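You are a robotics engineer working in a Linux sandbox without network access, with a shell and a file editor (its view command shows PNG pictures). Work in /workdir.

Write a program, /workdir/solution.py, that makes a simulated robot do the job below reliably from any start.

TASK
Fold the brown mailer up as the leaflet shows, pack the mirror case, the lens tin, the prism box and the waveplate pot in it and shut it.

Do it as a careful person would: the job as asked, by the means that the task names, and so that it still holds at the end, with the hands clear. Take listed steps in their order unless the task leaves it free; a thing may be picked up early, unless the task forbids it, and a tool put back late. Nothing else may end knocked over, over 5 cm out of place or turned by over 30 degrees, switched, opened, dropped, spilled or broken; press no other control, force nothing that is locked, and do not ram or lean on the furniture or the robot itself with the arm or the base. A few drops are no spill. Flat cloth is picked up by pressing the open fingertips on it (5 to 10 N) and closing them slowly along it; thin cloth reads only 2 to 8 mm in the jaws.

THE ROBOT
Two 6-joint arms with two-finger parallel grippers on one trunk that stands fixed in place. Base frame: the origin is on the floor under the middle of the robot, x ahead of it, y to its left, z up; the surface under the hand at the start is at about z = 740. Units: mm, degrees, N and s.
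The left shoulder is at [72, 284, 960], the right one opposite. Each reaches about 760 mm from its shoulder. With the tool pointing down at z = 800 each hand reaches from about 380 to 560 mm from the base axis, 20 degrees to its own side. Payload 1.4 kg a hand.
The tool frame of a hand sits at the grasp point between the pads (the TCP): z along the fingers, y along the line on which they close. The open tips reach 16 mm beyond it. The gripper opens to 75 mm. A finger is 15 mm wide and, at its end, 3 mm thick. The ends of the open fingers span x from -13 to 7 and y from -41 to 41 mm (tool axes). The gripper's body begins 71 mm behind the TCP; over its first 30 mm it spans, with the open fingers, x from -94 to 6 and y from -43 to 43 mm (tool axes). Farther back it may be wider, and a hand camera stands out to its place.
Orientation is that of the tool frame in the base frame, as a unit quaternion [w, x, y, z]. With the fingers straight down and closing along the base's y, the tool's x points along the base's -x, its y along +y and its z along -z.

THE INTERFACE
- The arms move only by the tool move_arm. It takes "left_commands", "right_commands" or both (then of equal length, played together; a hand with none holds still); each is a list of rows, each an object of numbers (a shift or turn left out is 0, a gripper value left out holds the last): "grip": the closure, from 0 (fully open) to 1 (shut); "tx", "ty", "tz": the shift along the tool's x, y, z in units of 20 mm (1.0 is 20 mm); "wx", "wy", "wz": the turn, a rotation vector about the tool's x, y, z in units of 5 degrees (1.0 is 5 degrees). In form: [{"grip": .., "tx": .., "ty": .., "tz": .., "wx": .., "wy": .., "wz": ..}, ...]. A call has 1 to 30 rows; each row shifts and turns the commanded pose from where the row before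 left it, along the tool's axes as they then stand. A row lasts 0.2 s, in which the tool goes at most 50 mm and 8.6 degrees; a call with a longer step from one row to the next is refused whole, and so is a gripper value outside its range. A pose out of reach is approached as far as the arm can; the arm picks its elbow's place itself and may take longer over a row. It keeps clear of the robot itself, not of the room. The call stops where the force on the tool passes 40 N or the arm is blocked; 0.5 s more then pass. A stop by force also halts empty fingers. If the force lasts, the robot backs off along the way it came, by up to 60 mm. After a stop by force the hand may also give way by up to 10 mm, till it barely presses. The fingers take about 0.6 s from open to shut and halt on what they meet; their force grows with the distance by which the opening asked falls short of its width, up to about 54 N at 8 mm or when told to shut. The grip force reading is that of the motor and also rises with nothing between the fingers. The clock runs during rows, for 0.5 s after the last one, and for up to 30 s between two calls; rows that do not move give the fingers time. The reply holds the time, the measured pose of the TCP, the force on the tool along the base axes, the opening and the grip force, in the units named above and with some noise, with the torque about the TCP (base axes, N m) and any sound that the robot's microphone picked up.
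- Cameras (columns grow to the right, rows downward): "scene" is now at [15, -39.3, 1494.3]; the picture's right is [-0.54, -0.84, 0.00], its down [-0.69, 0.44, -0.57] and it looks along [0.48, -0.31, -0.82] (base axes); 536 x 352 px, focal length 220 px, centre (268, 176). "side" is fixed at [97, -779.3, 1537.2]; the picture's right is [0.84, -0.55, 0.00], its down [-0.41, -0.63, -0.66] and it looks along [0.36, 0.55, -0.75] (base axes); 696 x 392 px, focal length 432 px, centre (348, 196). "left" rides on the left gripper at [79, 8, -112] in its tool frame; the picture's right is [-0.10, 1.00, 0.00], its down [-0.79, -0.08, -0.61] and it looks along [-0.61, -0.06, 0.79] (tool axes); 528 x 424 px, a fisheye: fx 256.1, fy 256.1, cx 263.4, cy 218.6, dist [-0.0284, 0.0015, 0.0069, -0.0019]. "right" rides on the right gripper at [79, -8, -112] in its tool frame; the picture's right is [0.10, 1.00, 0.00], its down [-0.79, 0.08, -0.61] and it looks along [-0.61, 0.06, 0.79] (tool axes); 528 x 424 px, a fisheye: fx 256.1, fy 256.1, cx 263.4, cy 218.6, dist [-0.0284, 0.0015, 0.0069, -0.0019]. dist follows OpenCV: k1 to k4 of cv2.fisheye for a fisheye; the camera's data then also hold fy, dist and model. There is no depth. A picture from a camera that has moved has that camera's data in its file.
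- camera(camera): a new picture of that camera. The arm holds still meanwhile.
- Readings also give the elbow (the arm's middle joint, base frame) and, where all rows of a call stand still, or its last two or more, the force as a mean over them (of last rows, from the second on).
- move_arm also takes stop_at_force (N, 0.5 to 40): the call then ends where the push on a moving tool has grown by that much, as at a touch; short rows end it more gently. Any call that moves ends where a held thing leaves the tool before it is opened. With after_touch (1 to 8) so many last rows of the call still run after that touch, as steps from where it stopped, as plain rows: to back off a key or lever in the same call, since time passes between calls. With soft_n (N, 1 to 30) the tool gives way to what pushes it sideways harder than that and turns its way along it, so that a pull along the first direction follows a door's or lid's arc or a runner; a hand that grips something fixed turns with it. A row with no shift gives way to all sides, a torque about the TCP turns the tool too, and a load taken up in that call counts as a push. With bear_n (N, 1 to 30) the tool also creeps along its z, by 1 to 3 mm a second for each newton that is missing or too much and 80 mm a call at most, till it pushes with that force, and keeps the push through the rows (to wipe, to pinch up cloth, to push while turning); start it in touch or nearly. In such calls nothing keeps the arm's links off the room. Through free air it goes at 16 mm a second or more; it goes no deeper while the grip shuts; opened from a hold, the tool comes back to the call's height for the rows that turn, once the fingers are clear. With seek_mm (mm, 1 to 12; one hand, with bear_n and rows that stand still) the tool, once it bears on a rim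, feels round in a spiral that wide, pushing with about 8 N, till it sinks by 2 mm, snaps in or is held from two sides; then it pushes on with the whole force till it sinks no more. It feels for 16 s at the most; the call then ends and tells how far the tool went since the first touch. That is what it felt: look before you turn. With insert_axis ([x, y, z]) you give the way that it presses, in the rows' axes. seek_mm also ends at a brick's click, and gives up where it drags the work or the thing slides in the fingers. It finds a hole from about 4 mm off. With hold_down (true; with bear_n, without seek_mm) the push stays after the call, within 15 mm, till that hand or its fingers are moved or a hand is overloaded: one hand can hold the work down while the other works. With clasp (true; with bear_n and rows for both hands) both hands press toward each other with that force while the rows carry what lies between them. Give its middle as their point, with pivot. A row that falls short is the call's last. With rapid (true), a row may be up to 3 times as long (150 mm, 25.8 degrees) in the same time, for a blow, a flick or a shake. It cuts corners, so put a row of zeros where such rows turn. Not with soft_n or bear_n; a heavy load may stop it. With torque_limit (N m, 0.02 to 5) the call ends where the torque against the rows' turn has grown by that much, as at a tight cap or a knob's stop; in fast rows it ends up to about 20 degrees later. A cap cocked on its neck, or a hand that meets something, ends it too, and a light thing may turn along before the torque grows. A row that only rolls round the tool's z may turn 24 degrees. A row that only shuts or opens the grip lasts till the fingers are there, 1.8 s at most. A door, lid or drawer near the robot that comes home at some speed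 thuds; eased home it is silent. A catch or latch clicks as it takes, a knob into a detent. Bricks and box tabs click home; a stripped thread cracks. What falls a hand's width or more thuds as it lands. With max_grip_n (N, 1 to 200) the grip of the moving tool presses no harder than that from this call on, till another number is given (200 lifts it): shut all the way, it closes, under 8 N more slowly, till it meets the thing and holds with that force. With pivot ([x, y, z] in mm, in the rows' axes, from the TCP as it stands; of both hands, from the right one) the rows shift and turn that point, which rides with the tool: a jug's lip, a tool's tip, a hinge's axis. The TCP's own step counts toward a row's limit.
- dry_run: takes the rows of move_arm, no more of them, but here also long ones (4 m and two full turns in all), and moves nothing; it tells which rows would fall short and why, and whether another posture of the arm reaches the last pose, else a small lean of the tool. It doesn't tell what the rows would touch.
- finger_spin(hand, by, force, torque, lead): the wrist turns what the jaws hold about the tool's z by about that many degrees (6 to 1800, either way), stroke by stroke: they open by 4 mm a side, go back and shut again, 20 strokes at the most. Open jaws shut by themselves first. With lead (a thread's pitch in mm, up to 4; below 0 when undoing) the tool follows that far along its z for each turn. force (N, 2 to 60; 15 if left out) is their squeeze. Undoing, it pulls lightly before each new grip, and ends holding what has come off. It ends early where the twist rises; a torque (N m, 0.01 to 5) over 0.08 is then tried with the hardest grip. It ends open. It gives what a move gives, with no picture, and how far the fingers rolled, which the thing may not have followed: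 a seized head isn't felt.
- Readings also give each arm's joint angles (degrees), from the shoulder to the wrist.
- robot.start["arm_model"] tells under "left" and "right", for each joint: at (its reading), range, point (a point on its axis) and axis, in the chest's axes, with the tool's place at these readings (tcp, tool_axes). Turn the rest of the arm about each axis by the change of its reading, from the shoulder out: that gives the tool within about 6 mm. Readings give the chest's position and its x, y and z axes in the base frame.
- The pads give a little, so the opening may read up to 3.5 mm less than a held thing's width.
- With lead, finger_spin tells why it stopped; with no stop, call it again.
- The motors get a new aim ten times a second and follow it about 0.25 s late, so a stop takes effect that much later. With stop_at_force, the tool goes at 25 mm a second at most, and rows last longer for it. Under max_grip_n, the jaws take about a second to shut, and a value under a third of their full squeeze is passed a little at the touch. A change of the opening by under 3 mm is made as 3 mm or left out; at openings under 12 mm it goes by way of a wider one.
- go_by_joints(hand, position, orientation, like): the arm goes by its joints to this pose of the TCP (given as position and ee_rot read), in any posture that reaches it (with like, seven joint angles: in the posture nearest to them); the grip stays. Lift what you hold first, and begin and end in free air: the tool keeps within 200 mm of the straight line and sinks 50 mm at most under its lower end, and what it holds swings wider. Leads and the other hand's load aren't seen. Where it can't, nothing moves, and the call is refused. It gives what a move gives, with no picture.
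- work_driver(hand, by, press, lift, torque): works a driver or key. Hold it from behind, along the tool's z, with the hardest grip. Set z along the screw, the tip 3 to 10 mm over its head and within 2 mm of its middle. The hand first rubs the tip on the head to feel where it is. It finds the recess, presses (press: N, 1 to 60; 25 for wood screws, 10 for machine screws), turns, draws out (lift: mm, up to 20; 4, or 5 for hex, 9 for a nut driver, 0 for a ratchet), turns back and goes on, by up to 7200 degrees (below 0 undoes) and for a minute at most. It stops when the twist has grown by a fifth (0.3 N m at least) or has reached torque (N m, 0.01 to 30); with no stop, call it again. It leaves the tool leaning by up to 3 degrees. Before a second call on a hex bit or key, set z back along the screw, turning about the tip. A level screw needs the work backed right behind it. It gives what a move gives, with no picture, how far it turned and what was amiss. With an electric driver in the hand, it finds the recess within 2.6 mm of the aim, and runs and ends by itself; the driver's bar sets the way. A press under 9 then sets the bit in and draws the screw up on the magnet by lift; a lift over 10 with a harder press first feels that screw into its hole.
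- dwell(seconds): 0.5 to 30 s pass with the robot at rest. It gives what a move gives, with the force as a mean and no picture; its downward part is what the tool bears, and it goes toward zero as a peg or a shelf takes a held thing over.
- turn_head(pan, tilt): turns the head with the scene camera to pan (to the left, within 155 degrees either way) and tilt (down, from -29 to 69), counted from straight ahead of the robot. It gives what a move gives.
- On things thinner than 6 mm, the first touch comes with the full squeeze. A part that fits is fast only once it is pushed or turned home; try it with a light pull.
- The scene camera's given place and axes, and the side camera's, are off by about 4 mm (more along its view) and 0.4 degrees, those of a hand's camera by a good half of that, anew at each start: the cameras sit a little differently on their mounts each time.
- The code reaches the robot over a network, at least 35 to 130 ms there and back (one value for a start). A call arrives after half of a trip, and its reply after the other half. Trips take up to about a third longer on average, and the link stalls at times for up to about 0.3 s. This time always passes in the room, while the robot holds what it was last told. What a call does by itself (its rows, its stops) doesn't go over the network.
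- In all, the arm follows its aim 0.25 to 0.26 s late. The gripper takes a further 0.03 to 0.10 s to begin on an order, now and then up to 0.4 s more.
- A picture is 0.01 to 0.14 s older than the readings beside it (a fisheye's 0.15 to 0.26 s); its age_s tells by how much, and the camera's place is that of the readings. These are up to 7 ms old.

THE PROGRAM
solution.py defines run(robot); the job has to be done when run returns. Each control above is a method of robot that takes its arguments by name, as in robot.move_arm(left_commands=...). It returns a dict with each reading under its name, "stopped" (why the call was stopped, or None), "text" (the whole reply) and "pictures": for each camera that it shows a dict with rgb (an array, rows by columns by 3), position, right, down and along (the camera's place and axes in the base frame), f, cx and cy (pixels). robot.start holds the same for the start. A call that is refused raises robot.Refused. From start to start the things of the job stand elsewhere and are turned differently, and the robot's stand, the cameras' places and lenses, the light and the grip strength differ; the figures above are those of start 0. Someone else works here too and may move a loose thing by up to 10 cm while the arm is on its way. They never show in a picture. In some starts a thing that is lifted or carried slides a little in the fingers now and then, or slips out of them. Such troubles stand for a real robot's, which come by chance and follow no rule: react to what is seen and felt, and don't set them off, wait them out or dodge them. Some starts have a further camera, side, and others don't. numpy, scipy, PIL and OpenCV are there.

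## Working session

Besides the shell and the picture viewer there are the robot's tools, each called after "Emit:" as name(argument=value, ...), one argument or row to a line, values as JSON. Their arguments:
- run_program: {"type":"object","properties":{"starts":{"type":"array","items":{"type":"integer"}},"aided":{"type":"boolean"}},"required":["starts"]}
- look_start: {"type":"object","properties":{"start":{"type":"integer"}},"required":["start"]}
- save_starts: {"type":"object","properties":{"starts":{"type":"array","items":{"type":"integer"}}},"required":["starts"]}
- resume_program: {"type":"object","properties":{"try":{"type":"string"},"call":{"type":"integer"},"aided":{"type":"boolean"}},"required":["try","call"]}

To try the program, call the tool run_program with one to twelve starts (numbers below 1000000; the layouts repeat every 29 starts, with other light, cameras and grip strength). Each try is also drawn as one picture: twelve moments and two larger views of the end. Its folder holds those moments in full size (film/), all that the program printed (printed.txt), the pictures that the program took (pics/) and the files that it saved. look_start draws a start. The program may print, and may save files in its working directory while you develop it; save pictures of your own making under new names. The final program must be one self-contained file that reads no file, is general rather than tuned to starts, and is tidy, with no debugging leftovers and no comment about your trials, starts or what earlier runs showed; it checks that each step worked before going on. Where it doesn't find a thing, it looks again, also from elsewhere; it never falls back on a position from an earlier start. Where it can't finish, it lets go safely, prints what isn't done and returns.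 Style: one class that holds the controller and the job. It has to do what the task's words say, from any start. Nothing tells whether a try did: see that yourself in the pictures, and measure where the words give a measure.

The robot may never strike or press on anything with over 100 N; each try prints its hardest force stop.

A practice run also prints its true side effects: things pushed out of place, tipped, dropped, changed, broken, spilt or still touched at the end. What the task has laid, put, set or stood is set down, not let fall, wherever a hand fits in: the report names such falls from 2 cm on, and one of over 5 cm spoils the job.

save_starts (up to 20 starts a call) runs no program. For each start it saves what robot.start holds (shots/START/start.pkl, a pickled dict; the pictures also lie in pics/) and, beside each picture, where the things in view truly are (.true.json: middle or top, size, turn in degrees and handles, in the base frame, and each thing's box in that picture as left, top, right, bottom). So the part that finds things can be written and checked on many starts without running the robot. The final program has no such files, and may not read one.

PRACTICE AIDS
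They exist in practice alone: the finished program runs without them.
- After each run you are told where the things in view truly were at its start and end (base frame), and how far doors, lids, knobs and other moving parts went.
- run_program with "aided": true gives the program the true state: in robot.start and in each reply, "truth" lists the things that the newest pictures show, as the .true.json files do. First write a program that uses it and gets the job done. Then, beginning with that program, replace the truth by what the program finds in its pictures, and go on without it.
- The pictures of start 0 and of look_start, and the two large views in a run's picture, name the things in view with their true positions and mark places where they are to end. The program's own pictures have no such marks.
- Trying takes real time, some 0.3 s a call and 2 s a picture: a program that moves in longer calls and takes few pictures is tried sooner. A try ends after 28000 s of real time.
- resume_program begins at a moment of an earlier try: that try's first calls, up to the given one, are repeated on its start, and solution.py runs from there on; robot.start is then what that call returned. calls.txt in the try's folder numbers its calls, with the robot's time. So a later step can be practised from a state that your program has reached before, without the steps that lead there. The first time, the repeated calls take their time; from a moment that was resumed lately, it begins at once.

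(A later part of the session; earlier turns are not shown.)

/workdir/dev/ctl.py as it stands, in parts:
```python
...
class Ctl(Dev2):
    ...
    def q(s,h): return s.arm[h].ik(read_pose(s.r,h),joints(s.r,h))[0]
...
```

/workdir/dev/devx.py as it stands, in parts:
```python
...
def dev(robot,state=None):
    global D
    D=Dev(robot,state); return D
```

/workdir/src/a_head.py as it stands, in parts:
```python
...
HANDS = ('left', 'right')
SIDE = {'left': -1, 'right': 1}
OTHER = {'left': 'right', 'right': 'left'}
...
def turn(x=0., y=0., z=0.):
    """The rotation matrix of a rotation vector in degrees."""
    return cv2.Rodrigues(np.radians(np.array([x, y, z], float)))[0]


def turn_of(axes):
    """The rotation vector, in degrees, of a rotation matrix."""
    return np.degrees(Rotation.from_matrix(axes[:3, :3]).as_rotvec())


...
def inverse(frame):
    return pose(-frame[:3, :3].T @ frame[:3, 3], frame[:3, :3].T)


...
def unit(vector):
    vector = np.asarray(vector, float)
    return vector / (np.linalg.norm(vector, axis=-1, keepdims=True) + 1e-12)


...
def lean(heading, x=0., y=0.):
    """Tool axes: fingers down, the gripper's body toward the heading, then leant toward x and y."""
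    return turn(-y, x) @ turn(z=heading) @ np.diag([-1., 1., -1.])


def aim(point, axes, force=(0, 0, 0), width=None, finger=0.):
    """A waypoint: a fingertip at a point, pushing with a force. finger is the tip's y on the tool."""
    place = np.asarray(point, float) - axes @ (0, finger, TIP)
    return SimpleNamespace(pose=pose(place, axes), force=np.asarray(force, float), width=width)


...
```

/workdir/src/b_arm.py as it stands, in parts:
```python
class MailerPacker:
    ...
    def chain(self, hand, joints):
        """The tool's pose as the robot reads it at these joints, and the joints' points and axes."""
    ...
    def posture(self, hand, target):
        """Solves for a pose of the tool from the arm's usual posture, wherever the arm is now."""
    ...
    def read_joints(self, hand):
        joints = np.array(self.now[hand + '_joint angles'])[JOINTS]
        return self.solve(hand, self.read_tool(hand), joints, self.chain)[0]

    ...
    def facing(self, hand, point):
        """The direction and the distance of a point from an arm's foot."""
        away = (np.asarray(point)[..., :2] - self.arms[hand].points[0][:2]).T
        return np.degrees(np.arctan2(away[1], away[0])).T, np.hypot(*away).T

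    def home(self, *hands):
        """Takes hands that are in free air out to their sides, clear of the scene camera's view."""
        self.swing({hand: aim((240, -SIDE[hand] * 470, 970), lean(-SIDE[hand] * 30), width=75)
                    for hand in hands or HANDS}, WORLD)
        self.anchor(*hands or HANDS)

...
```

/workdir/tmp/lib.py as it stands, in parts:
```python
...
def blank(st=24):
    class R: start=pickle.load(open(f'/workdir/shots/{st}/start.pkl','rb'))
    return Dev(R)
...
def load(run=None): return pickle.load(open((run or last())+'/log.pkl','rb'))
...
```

```bash
cd /workdir && cat src/f_job.py dev/devx.py dev/full.py mk.sh res.sh; cat tmp/sum.py tmp/dry.py
```

```text
    # ------------------------------------------------------------------ laying the blank out

    def calibrate(self, views):
        """Learns the errors of the arms and of the scene camera from views of the flat blank."""
        self.lies.append([*self.mailer[:2, 3], yaw_of(self.mailer)])
        middle, known = apply(self.mailer, MIDDLE), len(self.views)
        start = self.mailer
        for hand in HANDS:
            out = -SIDE[hand]
            for x, y, z, heading, ahead, outward in views:
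                point = (x, out * y + .5 * middle[1], z)
                heading = out * heading + .5 * np.degrees(np.arctan2(middle[1], 400))
                self.swing({hand: aim(point, lean(heading, ahead, out * outward), width=75)}, WORLD, still=2)
                self.view_blank(hand)
            self.home(hand)
        self.mailer = start
        self.locate()
        stayed = np.abs(self.mailer - start)[:2, 3].max() < 4 and abs(yaw_of(inverse(start) @ self.mailer)) < 1
        worked = stayed and all(sum(view[0] == hand for view in self.views[known:]) > 1 for hand in HANDS)
        if not worked:
            del self.views[known:]
        self.fit_arms()
        if not worked:
            raise RuntimeError('the hand cameras have not seen the blank lie still')
        self.mailer = self.placed
        self.eye_error += self.fit_mailer(*self.glance(), self.mailer, {}, {'camera': 1}).eye

    def stroke(self, goal):
        """Plans as much of the way to a lie as two fingertips can slide the blank: their tracks on the table."""
        start = np.r_[apply(self.mailer, MIDDLE)[:2], yaw_of(self.mailer)]
        end = np.r_[apply(flat(*goal), MIDDLE)[:2], start[2] + wrap(goal[2] - start[2])]
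        spots = np.array([(x, y, CARD + 1) for x in range(-220, 221, 20) for y in range(-110, 301, 20)
                          if abs(x) < (85 if y > 115 else 230 if abs(y) < 50 else 145)]) - MIDDLE
        apart = np.linalg.norm(spots[:, None] - spots, axis=-1)
        for share in (1, .7, .5, .35, .2):
            lies = np.linspace(start, start + share * (end - start), 6)
            tracks = np.array([apply(flat(*lie), spots) for lie in lies])
            strain = {}
            for hand in HANDS:
                distances = self.facing(hand, tracks)[1]
                fits = ((tracks[..., 0] > 305) & (distances > 245) & (distances < 535)).all(0)
                strain[hand] = np.where(fits, np.maximum(distances.max(0) - 430, 0), np.inf)
            clear = (tracks[:, :, None, 1] - tracks[:, None, :, 1]).min(0) > 180
            merit = np.where(clear & (apart > 250), np.minimum(apart, 330) - .5 * (strain['left'][:, None] + strain['right']), -np.inf)
            if merit.max() > -np.inf:
                pair = np.unravel_index(merit.argmax(), merit.shape)
                return {hand: tracks[:, spot] for hand, spot in zip(HANDS, pair)}, flat(*lies[-1]) @ pose(np.negative(MIDDLE))
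        raise RuntimeError('the mailer is out of reach')

    def slide(self, goal, press=6.):
        """Presses two fingertips on the flat blank and slides it toward a lie."""
        def touching(hand, point, height=0., force=(0, 0, 0)):
            bearing, distance = self.facing(hand, point)
            return aim(point + (0, 0, height), turn(z=bearing) @ lean(0, -np.clip((distance - 380) / 5, 0, 30)), force, 0)

        tracks, frame = self.stroke(goal)
        paths = {hand: [touching(hand, point, 0, (.5 * press + .4) * along - (0, 0, press))
                        for point, along in zip(track, unit(np.gradient(track, axis=0)))] for hand, track in tracks.items()}
        self.swing({hand: touching(hand, track[0], 90) for hand, track in tracks.items()}, WORLD)
        self.move({hand: [touching(hand, track[0], 12)] for hand, track in tracks.items()}, WORLD)
        self.move({hand: [touching(hand, track[0]), touching(hand, track[0], 0, (0, 0, -press)), paths[hand][0]]
                   for hand, track in tracks.items()}, WORLD, mm=5)
        self.move({hand: path[1:-1] for hand, path in paths.items()}, WORLD, mm=12)
        self.guide({hand: path[-1:] for hand, path in paths.items()}, (1, 1, 0), WORLD, mm=12)
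        self.move({hand: [touching(hand, track[-1], 0, (0, 0, -press))] for hand, track in tracks.items()}, WORLD)
        self.rise(*HANDS, height=90)
        self.mailer = frame
        self.home()
        self.locate(place=25)

    def find_blank(self):
        """Finds the flat blank, learns from it and chooses to which side its lid is to point."""
        self.survey()
        self.calibrate(FIRST_VIEWS)
        self.first = min(HANDS, key=lambda hand: abs(wrap(SIDEWAYS[hand][2] - yaw_of(self.mailer))))

    def clear_table(self):
        """Sets aside the things that are in the way of the folding or hard to reach."""
        self.find_things()
        self.table = self.bare_table()
        for attempt in range(8):
            crowded = self.crowded(SIDEWAYS[self.first])
            waiting = [name for name in self.things if not self.is_ready(name, crowded)]
            if waiting:
                self.set_aside(waiting[attempt % len(waiting)], crowded)
                self.find_things()

    def lay_out(self):
        """Slides the blank to the table's middle, with its lid to one side."""
        for _ in range(6):
            if self.lies_at(SIDEWAYS[self.first], 14, 4.5):
                self.calibrate(SECOND_VIEWS)
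                return
            self.slide(SIDEWAYS[self.first])

    # ------------------------------------------------------------------ checks

    def blank_is_known(self):
        self.locate(place=25)
        return bool(self.views)

    def table_is_clear(self):
        self.locate(place=25)
        crowded = self.crowded(SIDEWAYS[self.first])
        return len(self.things) == len(THINGS) and all(self.is_ready(name, crowded) for name in self.things)

    def blank_is_laid_out(self):
        self.locate()
        return self.lies_at(SIDEWAYS[self.first], 20, 6)

    def walls_are_loose(self, _):
        self.locate(*[creases(front_wall=front, back_wall=back) for front, back in ((28, 8), (5, 8), (0, 0))],
                    place=6, front_wall=6, back_wall=2)
        return self.angles['front wall'] > 14 and self.angles['back wall'] > 3

    def back_wall_stands(self, _):
        self.locate(*[creases(back_wall=angle, left_back_ear=-angle / 9, right_back_ear=-angle / 9) for angle in (86, 50, 8)],
                    front_wall=5, back_wall=10, lid=3)
        return self.angles['back wall'] > 78

    def front_wall_stands(self, _):
        self.locate(*[creases(front_wall=angle, left_front_ear=-angle / 9, right_front_ear=-angle / 9) for angle in (87, 55, 20)],
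                    front_wall=10, back_wall=5, lid=2)
        return self.angles['front wall'] > 74

    def ears_are_in(self, worker):
        ears = f'{worker} front ear', f'{worker} back ear'
        self.locate(dict.fromkeys(ears, 90), dict.fromkeys(ears, 0), place=6, back_wall=5)
        return self.angles[ears[1]] > 45

    def side_is_raised(self, worker):
        wall = f'{worker} outer wall'
        self.locate({wall: 40}, {wall: 0}, place=6, back_wall=3, **{wall: 8})
        return self.angles[wall] > 26

    def back_wall_is_square(self, _):
        self.locate(creases(back_wall=88), {}, place=4, back_wall=5)
        return self.angles['back wall'] > 85

    def side_is_locked(self, worker):
        panels = [f'{worker} {name}' for name in ('outer wall', 'wall top', 'inner wall')]
        self.locate(*[dict(zip(panels, angles)) for angles in ((90, 85, 95), (45, 50, 25), (40, 0, 0))], place=6, lid=2)
        return worker in self.locked and self.angles[panels[0]] > 80

    def wing_is_folded(self, worker):
        wing = f'{worker} wing'
        self.locate(*[{wing: angle} for angle in (102, 60, 5)], lid=4, **{wing: 10})
        return self.angles[wing] > 94

    def flap_is_folded(self, _):
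        self.locate(creases(lid=-15, tuck_flap=55), {}, lid=6, tuck_flap=10)
        return self.angles['tuck flap'] > 35

    def is_packed(self, name):
        """A thing counts as packed once it has been taken over the box and is not seen outside that."""
        self.look_inside(THINGS)
        self.find_things()
        self.locate(lid=3, tuck_flap=3, left_wing=6, right_wing=6)
        return name in self.packed

    def is_shut(self, _):
        self.locate(creases(lid=90, tuck_flap=90), creases(lid=45, tuck_flap=60), creases(lid=-10, tuck_flap=55), lid=8, tuck_flap=5)
        return self.angles['lid'] > 84

    # ------------------------------------------------------------------ the job

    def steps(self):
        """The steps in their order: what each is for, its action, its check and what both are given."""
        first, second = self.first, OTHER[self.first]
        return [
            ('find the blank', self.find_blank, self.blank_is_known),
            ('clear the table', self.clear_table, self.table_is_clear),
            ('lay the blank out', self.lay_out, self.blank_is_laid_out),
            ('loosen the walls', self.loosen_walls, self.walls_are_loose, first),
            ('stand the back wall up', self.fold_back_wall, self.back_wall_stands, first),
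            ('stand the front wall up', self.fold_front_wall, self.front_wall_stands, first),
            *[(f'fold the {hand} ears in', self.fold_ears, self.ears_are_in, hand) for hand in (first, second)],
            *[(f'raise the {hand} side', self.raise_side, self.side_is_raised, hand) for hand in (second, first)],
            ('square the back wall', self.square_back_wall, self.back_wall_is_square, first),
            *[(f'roll the {hand} side in', self.roll_side, self.side_is_locked, hand) for hand in (first, second)],
            *[(f'fold the {hand} wing', self.fold_wing, self.wing_is_folded, hand) for hand in (first, second)],
            ('fold the tuck flap', self.fold_tuck, self.flap_is_folded, second),
            *[(f'pack the {name}', self.put_in, self.is_packed, name) for name in SLOTS],
            ('shut the lid', self.shut_lid, self.is_shut, 'left'),
        ]

    def retreat(self):
        """Sets down what is carried, lets go of the mailer, draws the fingers out of it and takes both hands home."""
        with suppress(RuntimeError):
            if self.carrying:
                self.take_back()
        self.carrying = self.holder = None
        for hand in HANDS:
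            tool, width = self.true_chain(hand, self.arms[hand].joints)[0], self.now[hand + '_width']
            width = min(75, width + 20) if width > .8 else 0
            with suppress(RuntimeError):
                self.move({hand: [aim(apply(tool, (0, 0, TIP - 2)), tool[:3, :3], width=width)]}, WORLD, still=2)
                self.move({hand: [aim(apply(tool, (0, 0, TIP - 60)), tool[:3, :3])]}, WORLD, mm=15)
            with suppress(RuntimeError):
                self.rise(hand, height=120)
        self.home()

    def attempt(self, purpose, action, check, *arguments):
        """Tries a step once, and tells whether it has worked. After a mishap it frees the hands and looks again."""
        try:
            action(*arguments)
            return check(*arguments)
        except RuntimeError as mishap:
            print(f'Trying to {purpose}: {mishap}')
            self.note(f'MISHAP {purpose}: {mishap}')
        self.retreat()
        check(*arguments)
        return False

    def do_job(self):
        for number in range(len(self.steps())):
            step = self.steps()[number]
            try:
                if not any(self.attempt(*step) for _ in range(TRIES)):
                    raise RuntimeError(f'I could not {step[0]}')
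            except RuntimeError as trouble:
                with suppress(RuntimeError):
                    self.retreat()
                print(f'Stopped: {trouble}. Not done:', '; '.join(step[0] for step in self.steps()[number:]))
                return
        print('The mailer is folded, packed and shut.')

import pickle, os
np.set_printoptions(precision=1, suppress=True, linewidth=200)
SHORT={'front wall':'FW','back wall':'BW','lid':'LID','tuck flap':'TK','left front ear':'LFE','right front ear':'RFE','left back ear':'LBE','right back ear':'RBE','left outer wall':'LO','left wall top':'LT','left inner wall':'LI','right outer wall':'RO','right wall top':'RT','right inner wall':'RI','left lid wing':'LW','right lid wing':'RW'}
def tidy(o): return re.sub(r'\[ +','[',re.sub(r' +',' ',o.replace('. ',' ').replace('.]',']').replace('-0 ','0 ').replace('-0]','0]')))
class Dev(MailerPacker):
    side=1; gauge=np.eye(4)
    def __init__(s, robot, state=None):
        s.log=[]; s.calls=0; s.T={}; s.shown={}; s.lines=[]
        if state:
            s.holder=None; s.first='right'; s.__dict__.update(pickle.load(open(f'/workdir/{state}.pkl','rb'))); s.robot=robot; s.now=robot.start if 'left_position' in robot.start else s.now
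        else: super().__init__(robot)
        for a in s.arms.values(): a.errors=np.r_[a.errors,0,0,0][:19]
        s.lines=[]; s.take(robot.start)
    def say(s,o): s.lines.append(tidy(o))
    def remark(s,c,o):
        if c: s.say('  ! '+o)
    def take(s,r):
        s.T.update({t['name']:t for t in r.get('truth',[])})
    def call(s,name,**kw):
        r=super().call(name,**kw); s.calls+=1; s.take(r)
        for l in r['text'].split('\n'):
            if not l.startswith(('left_','right_','chest','head','clock','taken')) and 'allow a turn' not in l and 'stops so far' not in l and 'hardest press' not in l and l.strip(): s.say(f'   >> {s.calls} {l[:200]}')
        s.log.append(dict(name=name,call=s.calls,reply=r,now={k:v for k,v in s.now.items() if k not in('pictures','truth')},errors={h:a.errors.copy() for h,a in s.arms.items()},mailer=s.mailer.copy(),T=dict(s.T),angles=dict(s.angles),eye=s.eye_error.copy(),things=dict(s.things),clutter=s.clutter))
        return r
    def keep(s,name):
        s.say(f'== state {name} {s.steps()[name][0]} call {s.calls}')
        pickle.dump({k:v for k,v in s.__dict__.items() if k not in ('robot','log')},open(f'{name}.pkl','wb'))
    def go(s,after=None,until=None):
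        for k in range(0 if after is None else int(after)+1,len(s.steps()) if until is None else int(until)+1):
            st=s.steps()[k]
            for n in range(TRIES):
                if s.attempt(*st): break
                s.say(f'RETRY {st[0]} #{s.calls}')
            else: raise RuntimeError('could not '+st[0])
            s.keep(k)
    def save(s): pickle.dump(s.log,open('log.pkl','wb')); open('notes.txt','w').write('\n'.join(s.lines)+'\n')
    def pic(s,c='scene'):
        try: return s.look(c) if c in HANDS else s.call('camera',camera=c)
        except RuntimeError: return None
    def true_lie(s):
        m=s.T['brown mailer']; return [m['centre'][0],m['centre'][1],m['yaw']]
    def sync(s): s.mailer=flat(*s.true_lie())
    def ang(s): return {v:s.T['brown mailer '+k]['now'] for k,v in SHORT.items() if 'brown mailer '+k in s.T}
    def note(s,tag,*hands,frame=None,thing=None):
        o=f'{tag} #{s.calls}'; frame=s.work() if frame is None else frame
        if 'brown mailer' in s.T:
            m=s.T['brown mailer']; D=inverse(s.mailer)@s.gauge@flat(*s.true_lie()); o+=f' d={D[0,3]:.0f},{D[1,3]:.0f},{yaw_of(D):.0f}'+(f' tilt {m["tilt"]}' if m.get('tilt') else '')
            for k,v in s.ang().items():
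                if abs(v-s.shown.get(k,0))>1.5: o+=f' {k}={v:.0f}'; s.shown[k]=v
        if thing and thing[0] in s.T: t=s.T[thing[0]]; o+=f' true-est {apply(s.gauge,t["centre"])[:2]-thing[1][:2]} z{t["centre"][2]:.0f} yaw {t["yaw"]:.0f} tilt {t["tilt"]}'
        for h in hands:
            want=apply(inverse(frame)@s.true_chain(h,s.arms[h].joints)[0],(0,0,TIP)); tip=apply(inverse(frame)@s.tool(h),(0,0,TIP))
            o+=f' | {h[0]} {tip.round(0)} e{(tip-want).round(0)} F{(np.array(s.now[h+"_contact_force"])@frame[:3,:3]).round(0)} w{s.now[h+"_width"]:.1f}'
        s.say(o)
    def report(s,fits,fit,spreads):
        s.log and s.log[-1].setdefault('fits',[]).append((s.mailer.copy(),dict(s.angles),s.eye_error.copy(),spreads,(fit.state[0],dict(fit.state[1]))))
        A=s.ang(); old=s.mailer; s.mailer=fit.state[0]
        s.note(f'  fit {fit.agrees:.2f}'+(' w'+'/'.join(str(f.wrong) for f in fits) if len(fits)>1 else '')+''.join(f" {v}~{fit.state[1].get(k,0):.0f}"+(f"({A[v]:.0f})" if v in A else '') for k,v in ((k.replace('lid wing','wing'),v) for k,v in SHORT.items()) if k in spreads)); s.mailer=old
    def view_blank(s,hand):
        n=len(s.views); before=s.arms[hand].errors.copy(); ok=super().view_blank(hand)
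        if not ok: s.say(f'  no view {hand}')
        return ok
    def calibrate(s,views):
        ok=True; super().calibrate(views); f=s.fit_arms(); r=f.fun[44+3*len(s.lies):].reshape(-1,6)
        if 'brown mailer' in s.T: s.gauge=s.mailer@inverse(flat(*s.true_lie()))
        s.say(f'cal {ok} {[a.errors[:6].round(1) for a in s.arms.values()]} eye {s.eye_error} gauge {np.r_[s.mailer[:2,3]-s.true_lie()[:2],yaw_of(s.gauge)] if "brown mailer" in s.T else ""} res mm {(np.linalg.norm(r[:,:3],axis=1)*.6).round(1)}'); return ok
def run(robot):
    global D
    D=None
    try: job(robot); print('DONE',D.calls)
    except Exception as e:
        import traceback; o=f'ABORT #{D.calls} {e!r} '+' '.join(f'{f.name}:{f.lineno}' for f in traceback.extract_tb(e.__traceback__)[2:]); print(o); D.say(o); D.pic('scene'); D.pic('side'); D.note('end')
    finally:
        if D is not None: D.save()
def dev(robot,state=None):
    global D
    D=Dev(robot,state); return D
def job(robot):
    dev(robot).go()
#!/bin/bash
cd /workdir; cat src/[a-y]_*.py dev/devx.py "$@" > solution.py; python3 -m py_compile solution.py; date
#!/bin/bash
# ./res.sh RUN STATE [UNTIL] : builds a solution.py that goes on after a kept state
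cd /workdir; R=$(ls -d runs/$1*); U=None; [ -n "$3" ] && U="'$3'"
echo "def job(robot): dev(robot,'$R/$2').go('$2',$U)" > dev/res.py; ./mk.sh dev/res.py; echo $R; grep "== state $2 " $R/notes.txt
"""condensed notes: python3 tmp/sum.py RUN [-v]"""
exec(open('/workdir/tmp/lib.py').read())
def nums(t): return [float(v) for v in re.findall(r'-?\d+\.?\d*',t)]
for d in sorted(glob.glob(f'/workdir/runs/{sys.argv[1]}*'),key=lambda d:int(d.split('start')[1])):
    if not os.path.exists(d+'/notes.txt'): print(d,'no notes'); continue
    lines=open(d+'/notes.txt').read().split('\n'); L=load(d); out=[]; seen={}; T=L[-1]['T']; steps=[]
    for l in lines:
        t=l.strip(); tag=t.split(' #')[0]
        if t.startswith('== state'): seen={}; steps.append(t.split()[-1]); continue
        show=t.startswith(('ABORT','slipped','no view','MISHAP','RETRY')) or (t.startswith('!') and nums(t)[0]<-3)
        if t.startswith('>>') and 'heard: click, click' not in t: show=True; t=t.replace('; the commanded pose is now the measured one','').replace('approached as far as the arm can: ','').replace('(the readings are from after the stop)','')[:130]
        if t.startswith('fit'):
            dd=re.search(r'd=(\S+)',t); dd=nums(dd[1]) if dd else [0,0,0]
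            show=nums(t)[0]<.86 or (steps and (np.hypot(*dd[:2])>6.5 or abs(dd[2])>2))
        if t.startswith('see'): show=nums(t)[0]<.56 or np.hypot(*nums(t)[1:3])>14
        if t.startswith('things'):
            k=re.findall(r"'(\w+)': ([\d.]+)",t); show=any(.5<float(v)<.66 for _,v in k)
        if t.startswith('cal'): g=nums(t.split('gauge')[1]); show=np.hypot(*g[:2])>5 or max(g[3:])>2.5
        if tag in ('drag','BW max','FW max','hook','tuck max','pressed','nudge'):
            seen[tag]=seen.get(tag,0)+1; show=seen[tag]>1
        if show: out.append(t[:170])
    o=f"== {os.path.basename(d)} t={L[-1]['now']['clock']:.0f} calls {L[-1]['call']} done {len(steps)}"
    if 'brown mailer' in T:
        m=T['brown mailer']; M=inverse(flat(*m['centre'][:2],m['yaw']))
        o+='\n  '+' '.join(f"{v}={T['brown mailer '+k]['now']:.0f}" for k,v in SHORT.items() if 'brown mailer '+k in T and v[-1]!='E')+' | '+' '.join(f"{k[:4]}{apply(M,T[k]['centre']).round().astype(int).tolist()}"+(f"tilt{T[k]['tilt']}" if T[k]['tilt']>3 else '') for k in THINGS if k in T)
    print(o); [print('   ',t) for t in out[:12]]
"""runs the folding steps offline on a perfect robot: reach, joint ranges and swing clearances. args: J4 error"""
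exec(open('/workdir/tmp/lib.py').read())
import time
SRC=''.join(open(f).read() for f in sorted(glob.glob('/workdir/src/[a-y]_*.py'))).split('\n')
class Dry(Dev):
    def call(s,name,**kw):
        s.calls+=1
        for h,a in s.arms.items():
            T=s.chain(h,a.joints)[0]; x,y,z,w=Rotation.from_matrix(T[:3,:3]).as_quat()
            s.now={**s.now,h+'_position':T[:3,3],h+'_ee_rot':[w,x,y,z],h+'_joint angles':np.insert(a.joints,2,0),h+'_width':max(a.width,2),h+'_finger_force':10}
        s.clicks+=2; return {'stopped':None,'text':''}
    def tool(s,h): return s.true_chain(h,s.arms[h].joints)[0]
    def locate(s,*o,**k):
        s.angles.update(o[0] if o else {}); return True
    def note(s,*a,**k): a[0].startswith('MISHAP') and print(a[0])
    def remark(s,c,o):
        if c and float(o.split()[3])<0 or '-v' in sys.argv: print('   ',s.calls,sys._getframe(2).f_code.co_name,o)
    def command(s,h,q,f,w):
        r=super().command(h,q,f,w); fr=sys._getframe(1)
        while fr.f_code.co_name in ('<dictcomp>','<listcomp>','move','swing','guide','hold','rise'): fr=fr.f_back
        lo,hi=s.safe_range(h); asked=s.solve(h,r[1],q,s.chain)[0]; l,u=s.arms[h].limits.T
        for j in range(6):
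            m=min(q[j]-lo[j],hi[j]-q[j]); k=(fr.f_code.co_name,fr.f_lineno,h,j+1)
            if m<2.5 or min(asked[j]-l[j],u[j]-asked[j])<.5: s.tight[k]=min(s.tight.get(k,(99,)),(round(m,1),round(q[j]),round(asked[j])))
        return r
    def keep(s,n): pass
    def put_in(s,n): s.packed.append(n)
    def find_things(s): pass
    def match_thing(s,*a,**k): return 1,np.zeros(3)
    def look(s,h): return None,None
for first in HANDS:
    class R: start=pickle.load(open('/workdir/shots/24/start.pkl','rb'))
    s=Dry(R); s.tight={}; s.first=first; s.mailer=flat(*SIDEWAYS[first]); e=float(sys.argv[1]) if sys.argv[1:] else 0
    for h,a in s.arms.items(): a.errors[3]=e; a.errors[16:]=-(s.true_chain(h,AHEAD)[0]-s.chain(h,AHEAD)[0])[:3,3]
    s.home(); t=time.time()
    try: s.go(2)
    except RuntimeError as e:
        import traceback; print('ABORT',e,[f'{f.name}:{f.lineno}' for f in traceback.extract_tb(e.__traceback__)])
    print(first,'time',round(time.time()-t),s.calls)
    if first=='right':
        for k,v in s.tight.items(): print('  ',k,[float(x) for x in v],SRC[k[1]-1].strip()[:100])
```

```bash
cd /workdir && sed -n 143,178p src/b_arm.py; cat tmp/lib.py tmp/ed.py tmp/f.py; ls runs | tail -12; python3 tmp/sum.py 062
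```

```text
    def in_base(self, point, frame=None):
        """A waypoint of a frame, by default the mailer's, in the base frame."""
        frame = self.work() if frame is None else frame
        mirror = np.diag([1., np.sign(np.linalg.det(frame)), 1., 1.])
        return SimpleNamespace(pose=frame @ point.pose @ mirror, force=frame[:3, :3] @ point.force, width=point.width)

    def move(self, paths, frame=None, mm=35., degrees=6., still=0):
        """Takes hands through their waypoints together, in straight lines, by so many mm and degrees a row at most.

        Waypoints are in the mailer frame unless another is given.
        """
        count = max(map(len, paths.values()))
        routes = {}
        for hand, path in paths.items():
            arm = self.arms[hand]
            routes[hand] = route = [SimpleNamespace(pose=self.true_chain(hand, arm.joints)[0], force=arm.force, width=arm.width)]
            for point in path + path[-1:] * (count - len(path)):
                route.append(self.in_base(point, frame))
                route[-1].width = route[-2].width if point.width is None else point.width
        steps = {hand: [(self.arms[hand].joints,)] for hand in paths}
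        for leg in range(count):
            legs = {hand: route[leg:leg + 2] for hand, route in routes.items()}
            size = max(max(np.linalg.norm(b.pose[:3, 3] - a.pose[:3, 3]) / mm, np.linalg.norm(b.force - a.force) / 3,
                           np.linalg.norm(turn_of(inverse(a.pose) @ b.pose)) / degrees) for a, b in legs.values())
            for hand, (a, b) in legs.items():
                for share in np.linspace(0, 1, int(size - 1e-3) + 2)[1:]:
                    step = blend(a, b, share)
                    joints, miss = self.solve(hand, step.pose, steps[hand][-1][0])
                    if miss > 6:
                        raise RuntimeError(f'the {hand} hand cannot reach {step.pose[:3, 3].round()}')
                    steps[hand].append((joints, step.force, step.width))
        self.send({hand: [self.command(hand, *step) for step in route[1:] + route[-1:] * still]
                   for hand, route in steps.items()})

    def spheres(self, hand, joints):
        """Spheres [x, y, z, radius] that together hold an arm at these joints."""
import glob,pickle,sys,os
exec(''.join(open(f).read() for f in sorted(glob.glob('/workdir/src/[a-y]_*.py')))+open('/workdir/dev/devx.py').read())
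def blank(st=24):
    class R: start=pickle.load(open(f'/workdir/shots/{st}/start.pkl','rb'))
    return Dev(R)
def last(k=-1): return sorted(glob.glob('/workdir/runs/*'))[k]
def load(run=None): return pickle.load(open((run or last())+'/log.pkl','rb'))
def bright(im,g=.7): return (255*(im/255.)**g).astype(np.uint8)
def sheet(ims,cols,w=None,name='a'):
    w=w or ims[0].shape[1]; ims=[cv2.resize(i,(w,int(i.shape[0]*w/i.shape[1])),interpolation=cv2.INTER_CUBIC if w>i.shape[1] else cv2.INTER_AREA) for i in ims]
    h=max(i.shape[0] for i in ims); ims=[np.pad(i,((0,h-i.shape[0]),(0,0),(0,0))) for i in ims]
    ims+=[ims[0]*0]*(-len(ims)%cols)
    cv2.imwrite(f'/workdir/tmp/{name}.png',np.vstack([np.hstack(ims[i:i+cols]) for i in range(0,len(ims),cols)])[...,::-1])
def trace(L,a=0,b=9999):
    for e in L:
        if a<=e['call']<=b and 'brown mailer' in e['T']:
            m=e['T']['brown mailer']; print(e['call'],e['name'],m['centre'],m['yaw'],m['tilt'],[np.round(e['now'][h+'_position']).tolist() for h in HANDS],' '.join('%s=%.0f'%(v,e['T']['brown mailer '+k]['now']) for k,v in SHORT.items() if 'brown mailer '+k in e['T'] and v in ('FW','BW','LID','TK','LW','RW')))
import re
def sub(p,a,b,n=1):
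    p='/workdir/'+p; t=open(p).read()
    if a not in t: print('!!! MISS',p,repr(a[:90])); return
    open(p,'w').write(t.replace(a,b) if n==0 else t.replace(a,b,n))
def between(p,a,b,new):
    p='/workdir/'+p; t=open(p).read()
    if a not in t or (b and b not in t[t.index(a):]): print('!!! MISS',p,repr(a[:60]),repr(b)); return
    i=t.index(a); j=t.index(b,i) if b else len(t); open(p,'w').write(t[:i]+new+t[j:])
"""python3 tmp/f.py [run] call ... : top views with truth (green) and fit (red) outlines"""
exec(open('/workdir/tmp/lib.py').read())
a=sys.argv[1:]; run=glob.glob(f'/workdir/runs/{a.pop(0)[1:]}*')[0] if a[0][0]=='r' else None
L=load(run); s=blank(); ims=[]
for c in map(int,a):
    i=[k for k,e in enumerate(L) if e['call']==c][0]; e=L[i]; n=L[min(i+1,len(L)-1)]; p=e['reply']['pictures']['scene']
    s.now=e['now']; s.clutter=e['clutter']; s.things=e['things']
    for h in HANDS: s.arms[h].errors=np.r_[e['errors'][h],0,0,0][:19]
    cam=camera_pose(p)@shift(e['eye']); step=1.5; low=e['mailer'][:2,3]+60*e['mailer'][:2,1]-330
    im=top_view(p,cam,low,(660,660),step); im=bright(np.clip(im,0,255)).copy(); card,seen=s.card_view(p,cam,low,(660,660),step)
    cv=np.dstack([card*255*seen,card*255*seen,np.where(seen,card*255,120)]).astype(np.uint8)
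    for I in (im,cv):
        m=s.silhouette(cam,*(e['fits'][-1][4] if 'fits' in e else (n['mailer'],n['angles'])),low,card.shape,step)>.5
        cv2.drawContours(I,cv2.findContours(m.astype(np.uint8),cv2.RETR_LIST,1)[0],-1,(255,0,0),1)
        ims.append(np.ascontiguousarray(I.transpose(1,0,2)[::-1,::-1]))
sheet(ims,4 if len(ims)>2 else 2,w=380 if len(ims)>2 else 560)
060_start10
061_start1
061_start12
061_start2
061_start3
061_start5
061_start8
062_start1
062_start12
062_start2
062_start3
062_start8
== 062_start1 t=493 calls 251 done 6
  FW=87 BW=77 LID=0 TK=-0 LO=0 LT=-0 LI=0 RO=0 RT=0 RI=-0 LW=0 RW=0 | pris[273, 393, 9] wave[179, 376, 9] mirr[-187, -384, 9] lens[-265, -324, 9]
    >> 194 right hand out of reach, row 4 (row 4: the arm would meet the robot's body; short by 4.0 mm and 1.0 degrees)
    MISHAP fold the left ears in: a pose is out of reach #194 d=0,1,-0
    RETRY fold the left ears in #204
    >> 209 right hand out of reach, row 5 (row 5: the arm would meet the robot's body; short by 13.0 mm and 2.0 degrees)
    MISHAP fold the left ears in: a pose is out of reach #209 d=-0,2,-0
    RETRY fold the left ears in #219
    >> 224 right hand out of reach, row 5 (row 5: the arm would meet the robot's body; short by 12.0 mm and 2.0 degrees)
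    MISHAP fold the left ears in: a pose is out of reach #224 d=-1,-1,0
    RETRY fold the left ears in #234
    >> 239 right hand out of reach, row 5 (row 5: the arm would meet the robot's body; short by 9.0 mm and 1.0 degrees)
    MISHAP fold the left ears in: a pose is out of reach #239 d=-0,-2,0
    RETRY fold the left ears in #249
== 062_start2 t=1018 calls 516 done 16
  FW=90 BW=89 LID=-16 TK=56 LO=90 LT=81 LI=98 RO=90 RT=80 RI=99 LW=103 RW=103 | pris[491, -114, 9] wave[395, 134, 9] mirr[-399, 82, 9] lens[-265, 159, 9]
    >> 238 stopped in row 3 (right hand): the force on the tool passed its limit at 40 N 
    MISHAP raise the right side: stopped in row 3 (right hand): the force on the tool passed its limit at 40 N (the readings are from after the stop); the commanded pose is n
    RETRY raise the right side #248
    >> 379 right hand out of reach, row 3 (row 3: the arm would meet the robot's body; short by 16.0 mm and 0.0 degrees)
    MISHAP pack the prism box: a pose is out of reach #379 d=-0,2,-0
    RETRY pack the prism box #403
    >> 416 right hand out of reach, row 3 (row 3: the arm would meet the robot's body; short by 17.0 mm and 0.0 degrees)
    MISHAP pack the prism box: a pose is out of reach #416 d=-0,1,-1
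    RETRY pack the prism box #440
    >> 453 right hand out of reach, row 3 (row 3: the arm would meet the robot's body; short by 19.0 mm and 0.0 degrees)
    MISHAP pack the prism box: a pose is out of reach #453 d=-0,1,-1
    RETRY pack the prism box #477
== 062_start3 t=474 calls 238 done 6
  FW=86 BW=78 LID=0 TK=-0 LO=0 LT=-1 LI=-1 RO=0 RT=0 RI=0 LW=0 RW=0 | pris[214, -476, 9] wave[413, -193, 9] mirr[-207, 369, 9] lens[-109, 395, 9]
    no view left
    >> 177 left hand out of reach, row 4 (row 4: the arm would meet the robot's body; short by 9.0 mm and 1.0 degrees)
    MISHAP fold the right ears in: a pose is out of reach #177 d=0,-1,0
    RETRY fold the right ears in #188
    >> 194 left hand out of reach, row 4 (row 4: the arm would meet the robot's body; short by 11.0 mm and 2.0 degrees)
    MISHAP fold the right ears in: a pose is out of reach #194 d=1,-1,-0
    RETRY fold the right ears in #205
    >> 210 left hand out of reach, row 4 (row 4: the arm would meet the robot's body; short by 9.0 mm and 1.0 degrees)
    MISHAP fold the right ears in: a pose is out of reach #210 d=1,-2,-0
    RETRY fold the right ears in #221
    >> 226 left hand out of reach, row 4 (row 4: the arm would meet the robot's body; short by 7.0 mm and 1.0 degrees)
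    MISHAP fold the right ears in: a pose is out of reach #226 d=1,-2,-0
== 062_start8 t=290 calls 163 done 1
  FW=0 BW=-0 LID=-0 TK=-0 LO=0 LT=0 LI=0 RO=0 RT=0 RI=0 LW=0 RW=0 | pris[137, -207, 9] wave[295, -174, 9] mirr[-306, 144, 9] lens[-191, 247, 9]
    >> 52 left hand out of reach, row 2 (row 2: the arm would meet the robot's body; short by 10.0 mm and 0.0 degrees)
    MISHAP clear the table: a pose is out of reach #52 d=-0,0,-0
    RETRY clear the table #62
    >> 85 left hand out of reach, row 2 (row 2: the arm would meet the robot's body; short by 10.0 mm and 0.0 degrees)
    MISHAP clear the table: a pose is out of reach #85 d=-0,0,-0
    RETRY clear the table #95
    things {'pris': 0.52} #101 d=-0,0,-0
    >> 118 left hand out of reach, row 2 (row 2: the arm would meet the robot's body; short by 10.0 mm and 0.0 degrees)
    MISHAP clear the table: a pose is out of reach #118 d=-0,0,-0
    RETRY clear the table #128
    things {'pris': 0.52} #134 d=-0,0,-0
    >> 151 left hand out of reach, row 2 (row 2: the arm would meet the robot's body; short by 10.0 mm and 0.0 degrees)
== 062_start12 t=1017 calls 494 done 21
  FW=90 BW=91 LID=91 TK=88 LO=90 LT=82 LI=97 RO=90 RT=83 RI=96 LW=103 RW=99 | pris[-26, 21, 12] wave[25, 33, 12] mirr[34, -28, 12] lens[-32, -32, 12]
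    things {'wave': 0.81, 'pris': 0.78, 'mirr': 0.74, 'lens': 0.61} #33 d=0,-0,0
    things {'wave': 0.86, 'pris': 0.78, 'mirr': 0.74, 'lens': 0.63} #51 d=0,-0,0
    fit 0.81 w1538/1559 LID~-0(0) #303 d=-1,6,-1 FW=89
    fit 0.75 w2071/2077 LID~-3(-1) #316 d=-0,11,2
    RETRY fold the left wing #324
    fit 0.77 w2332/2378 LID~-3(-1) #328 d=1,8,0
    things {'lens': 0.66, 'mirr': 0.52, 'pris': 0.5, 'wave': 0.4} #438 d=1,4,1
    things {'lens': 0.67, 'pris': 0.46, 'mirr': 0.51, 'wave': 0.4} #443 d=-0,1,-0
    things {'mirr': 0.53, 'pris': 0.48, 'lens': 0.42, 'wave': 0.32} #467 d=-1,5,-0
```

```bash
cd /workdir && cat > tmp/sc.py <<'E'
exec(open('/workdir/tmp/lib.py').read())
for run,calls,h in (('062_start1',(194,209),'right'),('062_start3',(177,194),'left'),('062_start2',(379,416),'right'),('062_start8',(52,85),'left')):
    L=load('/workdir/runs/'+run); s=blank(int(run.split('start')[1]))
    print(run)
    txt=open('/workdir/runs/'+run+'/calls.txt').read().split('\n')
    for c in calls[:1]:
        for e in L:
            if c-2<=e['call']<=c:
                s.now=e['now']; q=s.read_joints(h); T,P,Dv=s.chain(h,q)
                print(' ',e['call'],e['name'],q.round(),'tcp',T[:3,3].round(),'z',T[:3,2].round(2)*100,'x',T[:3,0].round(2)*100,'elbow',P[2].round(),'J4',P[3].round(),'J5',P[4].round(),'J6',P[5].round(), 'other',np.round(e['now'][OTHER[h]+'_position']))
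                if e['call']==c: print('   ',[k for k in e['reply'] if 'reach' in k],e['reply']['text'][:300])
    print([t[:200] for t in txt if t.startswith(str(calls[0])+' ') or t.startswith(str(calls[0])+':')])
print(s.arms['left'].points,s.arms['left'].limits)
E
python3 tmp/sc.py; grep -n "Traceback\|ABORT" runs/062_start8/notes.txt; sed -n 1,40p runs/062_start8/notes.txt | cut -c1-200
```

```text
062_start1
  192 move_arm [58. 47. 80. 42. 95. 50.] tcp [291. 102. 795.] z [ 18.  11. -98.] x [-97. -11. -19.] elbow [ 173. -119. 1140.] J4 [ 296.   77. 1039.] J5 [324. 122. 974.] J6 [310.  93. 932.] other [238. 473. 989.]
  193 move_arm [58. 47. 80. 42. 95. 50.] tcp [290. 101. 793.] z [ 18.  11. -98.] x [-97. -12. -19.] elbow [ 174. -119. 1139.] J4 [ 297.   77. 1037.] J5 [325. 121. 971.] J6 [310.  92. 929.] other [238. 474. 989.]
  194 move_arm [58. 48. 80. 42. 96. 50.] tcp [289. 100. 790.] z [ 17.  10. -98.] x [-98. -12. -18.] elbow [ 174. -116. 1136.] J4 [ 296.   79. 1034.] J5 [323. 123. 968.] J6 [309.  93. 926.] other [238. 474. 989.]
    ['right hand out of reach, approached as far as the arm can'] clock: 391.4
left_position: [238.5, 473.5, 988.7]
left_ee_rot: [0.005, -0.267, 0.964, 0.001]
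left_contact_force: [-0.4, 0.3, -0.4]
left_torque: [-0.01, -0.05, -0.01]
left_width: 74.7
left_finger_force: 0.0
left_joint angles: [-42.3, 3.8, 0.0, 98.6, 77.0, 89.8, -11.3]
left_elbow: [88.0, 324.8, 1222.9
['194 391.4 s move_arm']
062_start3
  175 move_arm [59. 47. 79. 40. 96. 50.] tcp [ 291. -118.  803.] z [ 22. -15. -96.] x [-96.  13. -24.] elbow [ 169.  117. 1140.] J4 [ 289.  -84. 1046.] J5 [ 317. -132.  984.] J6 [ 305. -104.  940.] other [ 239. -469.  986.]
  176 move_arm [59. 47. 79. 40. 96. 50.] tcp [ 291. -116.  803.] z [ 22. -15. -96.] x [-96.  13. -24.] elbow [ 169.  118. 1141.] J4 [ 289.  -82. 1045.] J5 [ 318. -130.  983.] J6 [ 306. -102.  940.] other [ 239. -469.  986.]
  177 move_arm [59. 47. 80. 40. 96. 50.] tcp [ 289. -115.  799.] z [ 21. -14. -97.] x [-96.  13. -23.] elbow [ 169.  117. 1140.] J4 [ 288.  -82. 1042.] J5 [ 317. -130.  979.] J6 [ 304. -102.  935.] other [ 239. -469.  986.]
    ['left hand out of reach, approached as far as the arm can'] clock: 372.6
left_position: [288.7, -114.8, 798.7]
left_ee_rot: [0.109, 0.075, 0.989, -0.064]
left_contact_force: [-1.4, 0.5, 11.2]
left_torque: [0.04, -0.06, 0.02]
left_width: 2.2
left_finger_force: 56.9
left_joint angles: [59.2, 47.0, 0.0, 79.7, 40.0, 95.9, 49.8]
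left_elbow: [169.1, 117.1, 1140.0]
['177 372.6 s move_arm']
062_start2
  377 move_arm [-55.  17. 149.  -7.  62. -55.] tcp [ 257. -504.  759.] z [ 57.  -0. -82.] x [-82.  -9. -56.] elbow [ 116. -381. 1212.] J4 [ 183. -478.  990.] J5 [ 220. -530.  935.] J6 [ 219. -500.  892.] other [241. 468. 990.]
  378 move_arm [-55.  10. 147.   1.  62. -55.] tcp [ 257. -505.  787.] z [ 57.  -0. -82.] x [-82.  -9. -56.] elbow [  98. -354. 1220.] J4 [ 184. -478. 1018.] J5 [ 220. -531.  964.] J6 [ 219. -501.  920.] other [241. 468. 990.]
  379 move_arm [-39.   2. 158.  -9.  69. -39.] tcp [ 279. -433.  788.] z [ 57.  -0. -82.] x [-82.  -9. -57.] elbow [  83. -318. 1224.] J4 [ 192. -406. 1014.] J5 [ 247. -450.  968.] J6 [ 240. -429.  920.] other [241. 468. 991.]
    ['right hand out of reach, approached as far as the arm can'] clock: 834.1
left_position: [241.3, 467.5, 990.6]
left_ee_rot: [-0.009, -0.285, 0.958, -0.011]
left_contact_force: [-0.3, 0.1, -0.3]
left_torque: [0.01, 0.0, 0.0]
left_width: 75.0
left_finger_force: 0.0
left_joint angles: [-41.7, 5.3, 0.0, 96.9, 79.3, 89.3, -8.6]
left_elbow: [93.0, 329.0, 1223.0]
ri
['379 834.1 s move_arm']
062_start8
  50 move_arm [ 23.  -1. 150.  27. 105.  81.] tcp [243. 224. 796.] z [ 14.  21. -97.] x [-49. -83. -26.] elbow [  76.  293. 1224.] J4 [ 238.  226. 1042.] J5 [278. 210. 970.] J6 [246. 232. 934.] other [ 231. -484.  989.]
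  51 move_arm [ 23.   2. 152.  24. 104.  82.] tcp [240. 224. 784.] z [ 13.  22. -97.] x [-49. -83. -25.] elbow [  89.  288. 1224.] J4 [ 238.  226. 1030.] J5 [277. 210. 957.] J6 [245. 233. 922.] other [ 231. -484.  989.]
  52 move_arm [ 23.   4. 152.  21. 105.  82.] tcp [240. 224. 777.] z [ 13.  22. -97.] x [-50. -83. -25.] elbow [  96.  285. 1223.] J4 [ 237.  226. 1023.] J5 [276. 209. 950.] J6 [245. 232. 915.] other [ 231. -484.  989.]
    ['left hand out of reach, approached as far as the arm can'] clock: 96.9
left_position: [240.1, 224.1, 776.6]
left_ee_rot: [0.112, -0.489, 0.863, 0.062]
left_contact_force: [0.5, 0.0, 1.0]
left_torque: [-0.02, 0.02, 0.02]
left_width: 74.9
left_finger_force: 0.1
left_joint angles: [22.7, 4.1, 0.0, 152.4, 21.1, 104.5, 81.5]
left_elbow: [95.9, 285.1, 1222.9]
lef
['52 96.9 s move_arm']
[[  60.   300.1  919. ]
 [  73.9  285.7  959.9]
 [ 137.9  219.8 1207.4]
 [ 313.4   39.2 1193.3]
 [ 341.3   10.5 1119.5]
 [ 313.7   38.5 1084. ]] [[-148.  173.]
 [ -88.  118.]
 [   2.  175.]
 [ -88.   88.]
 [   2.  178.]
 [-118.  118.]]
46:ABORT #161 RuntimeError('could not clear the table') go:1802
 fit 0.96 #6 d=2,2,-0
 fit 0.96 #27 d=2,2,-0
cal True [array([-0.2, -0.1, 0.2, 0.7, -0.2, 2.4]), array([-0.3, -0.3, 0.3, 4.2, -1.2, 0.2])] eye [-0.1 2.9 3.6 0.3 0.1 0 ] gauge [-1.6 0 0 ] res mm [1.1 0.7 1.1 0.7 1.2 0.8 0.9 1.2]
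 fit 0.96 #29 d=-0,0,-0
== state 0 find the blank call 29
things {'wave': 0.84, 'mirr': 0.83, 'lens': 0.7, 'pris': 0.44} #33 d=-0,0,-0
things {'pris': 0.5} #35 d=-0,0,-0
things {'pris': 0.44} #40 d=-0,0,-0
things {'pris': 0.76} #44 d=-0,0,-0
see mirror case 0.82 [1.2 1.7 -0.4] #49 d=-0,0,0 true-est [-0.6 -0.9] z749 yaw -118 tilt 0
guide [1 0 0] #51 d=-0,0,0 | l [-307 145 28] e[-1 -1 0] F[0 -1 1] w74.9
 >> 52 left hand out of reach, approached as far as the arm can: row 2 (row 2: the arm would meet the robot's body; short by 10.0 mm and 0.0 degrees)
MISHAP clear the table: a pose is out of reach #52 d=-0,0,-0
 fit 0.96 #62 d=-0,0,-0
RETRY clear the table #62
things {'wave': 0.84, 'mirr': 0.83, 'lens': 0.7, 'pris': 0.45} #66 d=-0,0,-0
things {'pris': 0.47} #68 d=-0,0,-0
things {'pris': 0.44} #73 d=-0,0,-0
things {'pris': 0.76} #77 d=-0,0,-0
see mirror case 0.82 [1.4 1.9 -0.1] #82 d=-0,0,0 true-est [-0.8 -1.1] z749 yaw -118 tilt 0
guide [1 0 -1] #84 d=-0,0,0 | l [-306 145 29] e[0 -1 1] F[0 1 1] w74.9
 >> 85 left hand out of reach, approached as far as the arm can: row 2 (row 2: the arm would meet the robot's body; short by 10.0 mm and 0.0 degrees)
MISHAP clear the table: a pose is out of reach #85 d=-0,0,-0
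 fit 0.96 #95 d=-0,0,-0
RETRY clear the table #95
things {'wave': 0.84, 'mirr': 0.83, 'lens': 0.7, 'pris': 0.44} #99 d=-0,0,-0
things {'pris': 0.52} #101 d=-0,0,-0
things {'pris': 0.46} #106 d=-0,0,-0
things {'pris': 0.76} #110 d=-0,0,-0
see mirror case 0.81 [1.3 1.6 -0.3] #115 d=-0,0,0 true-est [-0.7 -0.8] z749 yaw -118 tilt 0
guide [0 -1 1] #117 d=-0,0,0 | l [-307 146 27] e[0 1 -1] F[0 0 1] w74.9
 >> 118 left hand out of reach, approached as far as the arm can: row 2 (row 2: the arm would meet the robot's body; short by 10.0 mm and 0.0 degrees)
MISHAP clear the table: a pose is out of reach #118 d=-0,0,-0
 fit 0.96 #128 d=-0,0,-0
RETRY clear the table #128
things {'wave': 0.84, 'mirr': 0.83, 'lens': 0.7, 'pris': 0.44} #132 d=-0,0,-0
things {'pris': 0.52} #134 d=-0,0,-0
things {'pris': 0.47} #139 d=-0,0,-0
things {'pris': 0.76} #143 d=-0,0,-0
see mirror case 0.81 [1.5 2 0 ] #148 d=-0,0,0 true-est [-0.9 -1.3] z749 yaw -118 tilt 0
```

```bash
cd /workdir && cat > dev/e34.py <<'E'
def job(robot):
    s=dev(robot); s.home(); rng=np.random.default_rng(0); out=[]
    def row(a,b):
        c=inverse(a)@b; return dict(zip(('tx','ty','tz','wx','wy','wz'),np.r_[c[:3,3]/20,turn_of(c)/5].tolist()))
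    n=0
    while n<420:
        h=HANDS[n%2]; o=-SIDE[h]; kind=rng.choice(3,p=(.55,.3,.15))
        z=rng.uniform(747,860)
        if kind==0: p=np.array([400,o*rng.uniform(-160,430),z]); d=np.array([-1.,0,0])
        elif kind==1: p=np.array([rng.uniform(200,330),o*660,z]); d=np.array([0,-o,0.])
        else: p=np.array([400,o*rng.uniform(540,600),z]); d=unit([-1,-o*.7,0])
        bearing=s.facing(h,p+d*110)[0]
        A=turn(z=bearing+rng.uniform(-80,80))@lean(0,-rng.uniform(-30,45),rng.uniform(-15,15))
        P=[aim(p+d*8*k,A).pose for k in range(27)]
        q,m=s.posture(h,P[0])
        if m>.5: continue
        n+=1
        here=s.arms[h].command; mid=aim((380,p[1],950),A).pose
        rows=[row(here,mid),row(mid,P[0])]+[row(a,b) for a,b in zip(P,P[1:])]
        try: r=robot.dry_run(**{h+'_commands':rows})
        except robot.Refused as e: r={'text':'REF '+str(e)}
        out.append((h,P,r['text']))
        if n<3: print(r['text'][:600])
    pickle.dump(out,open('probe.pkl','wb'))
E
./mk.sh dev/e34.py
```

```text
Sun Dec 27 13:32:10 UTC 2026
```

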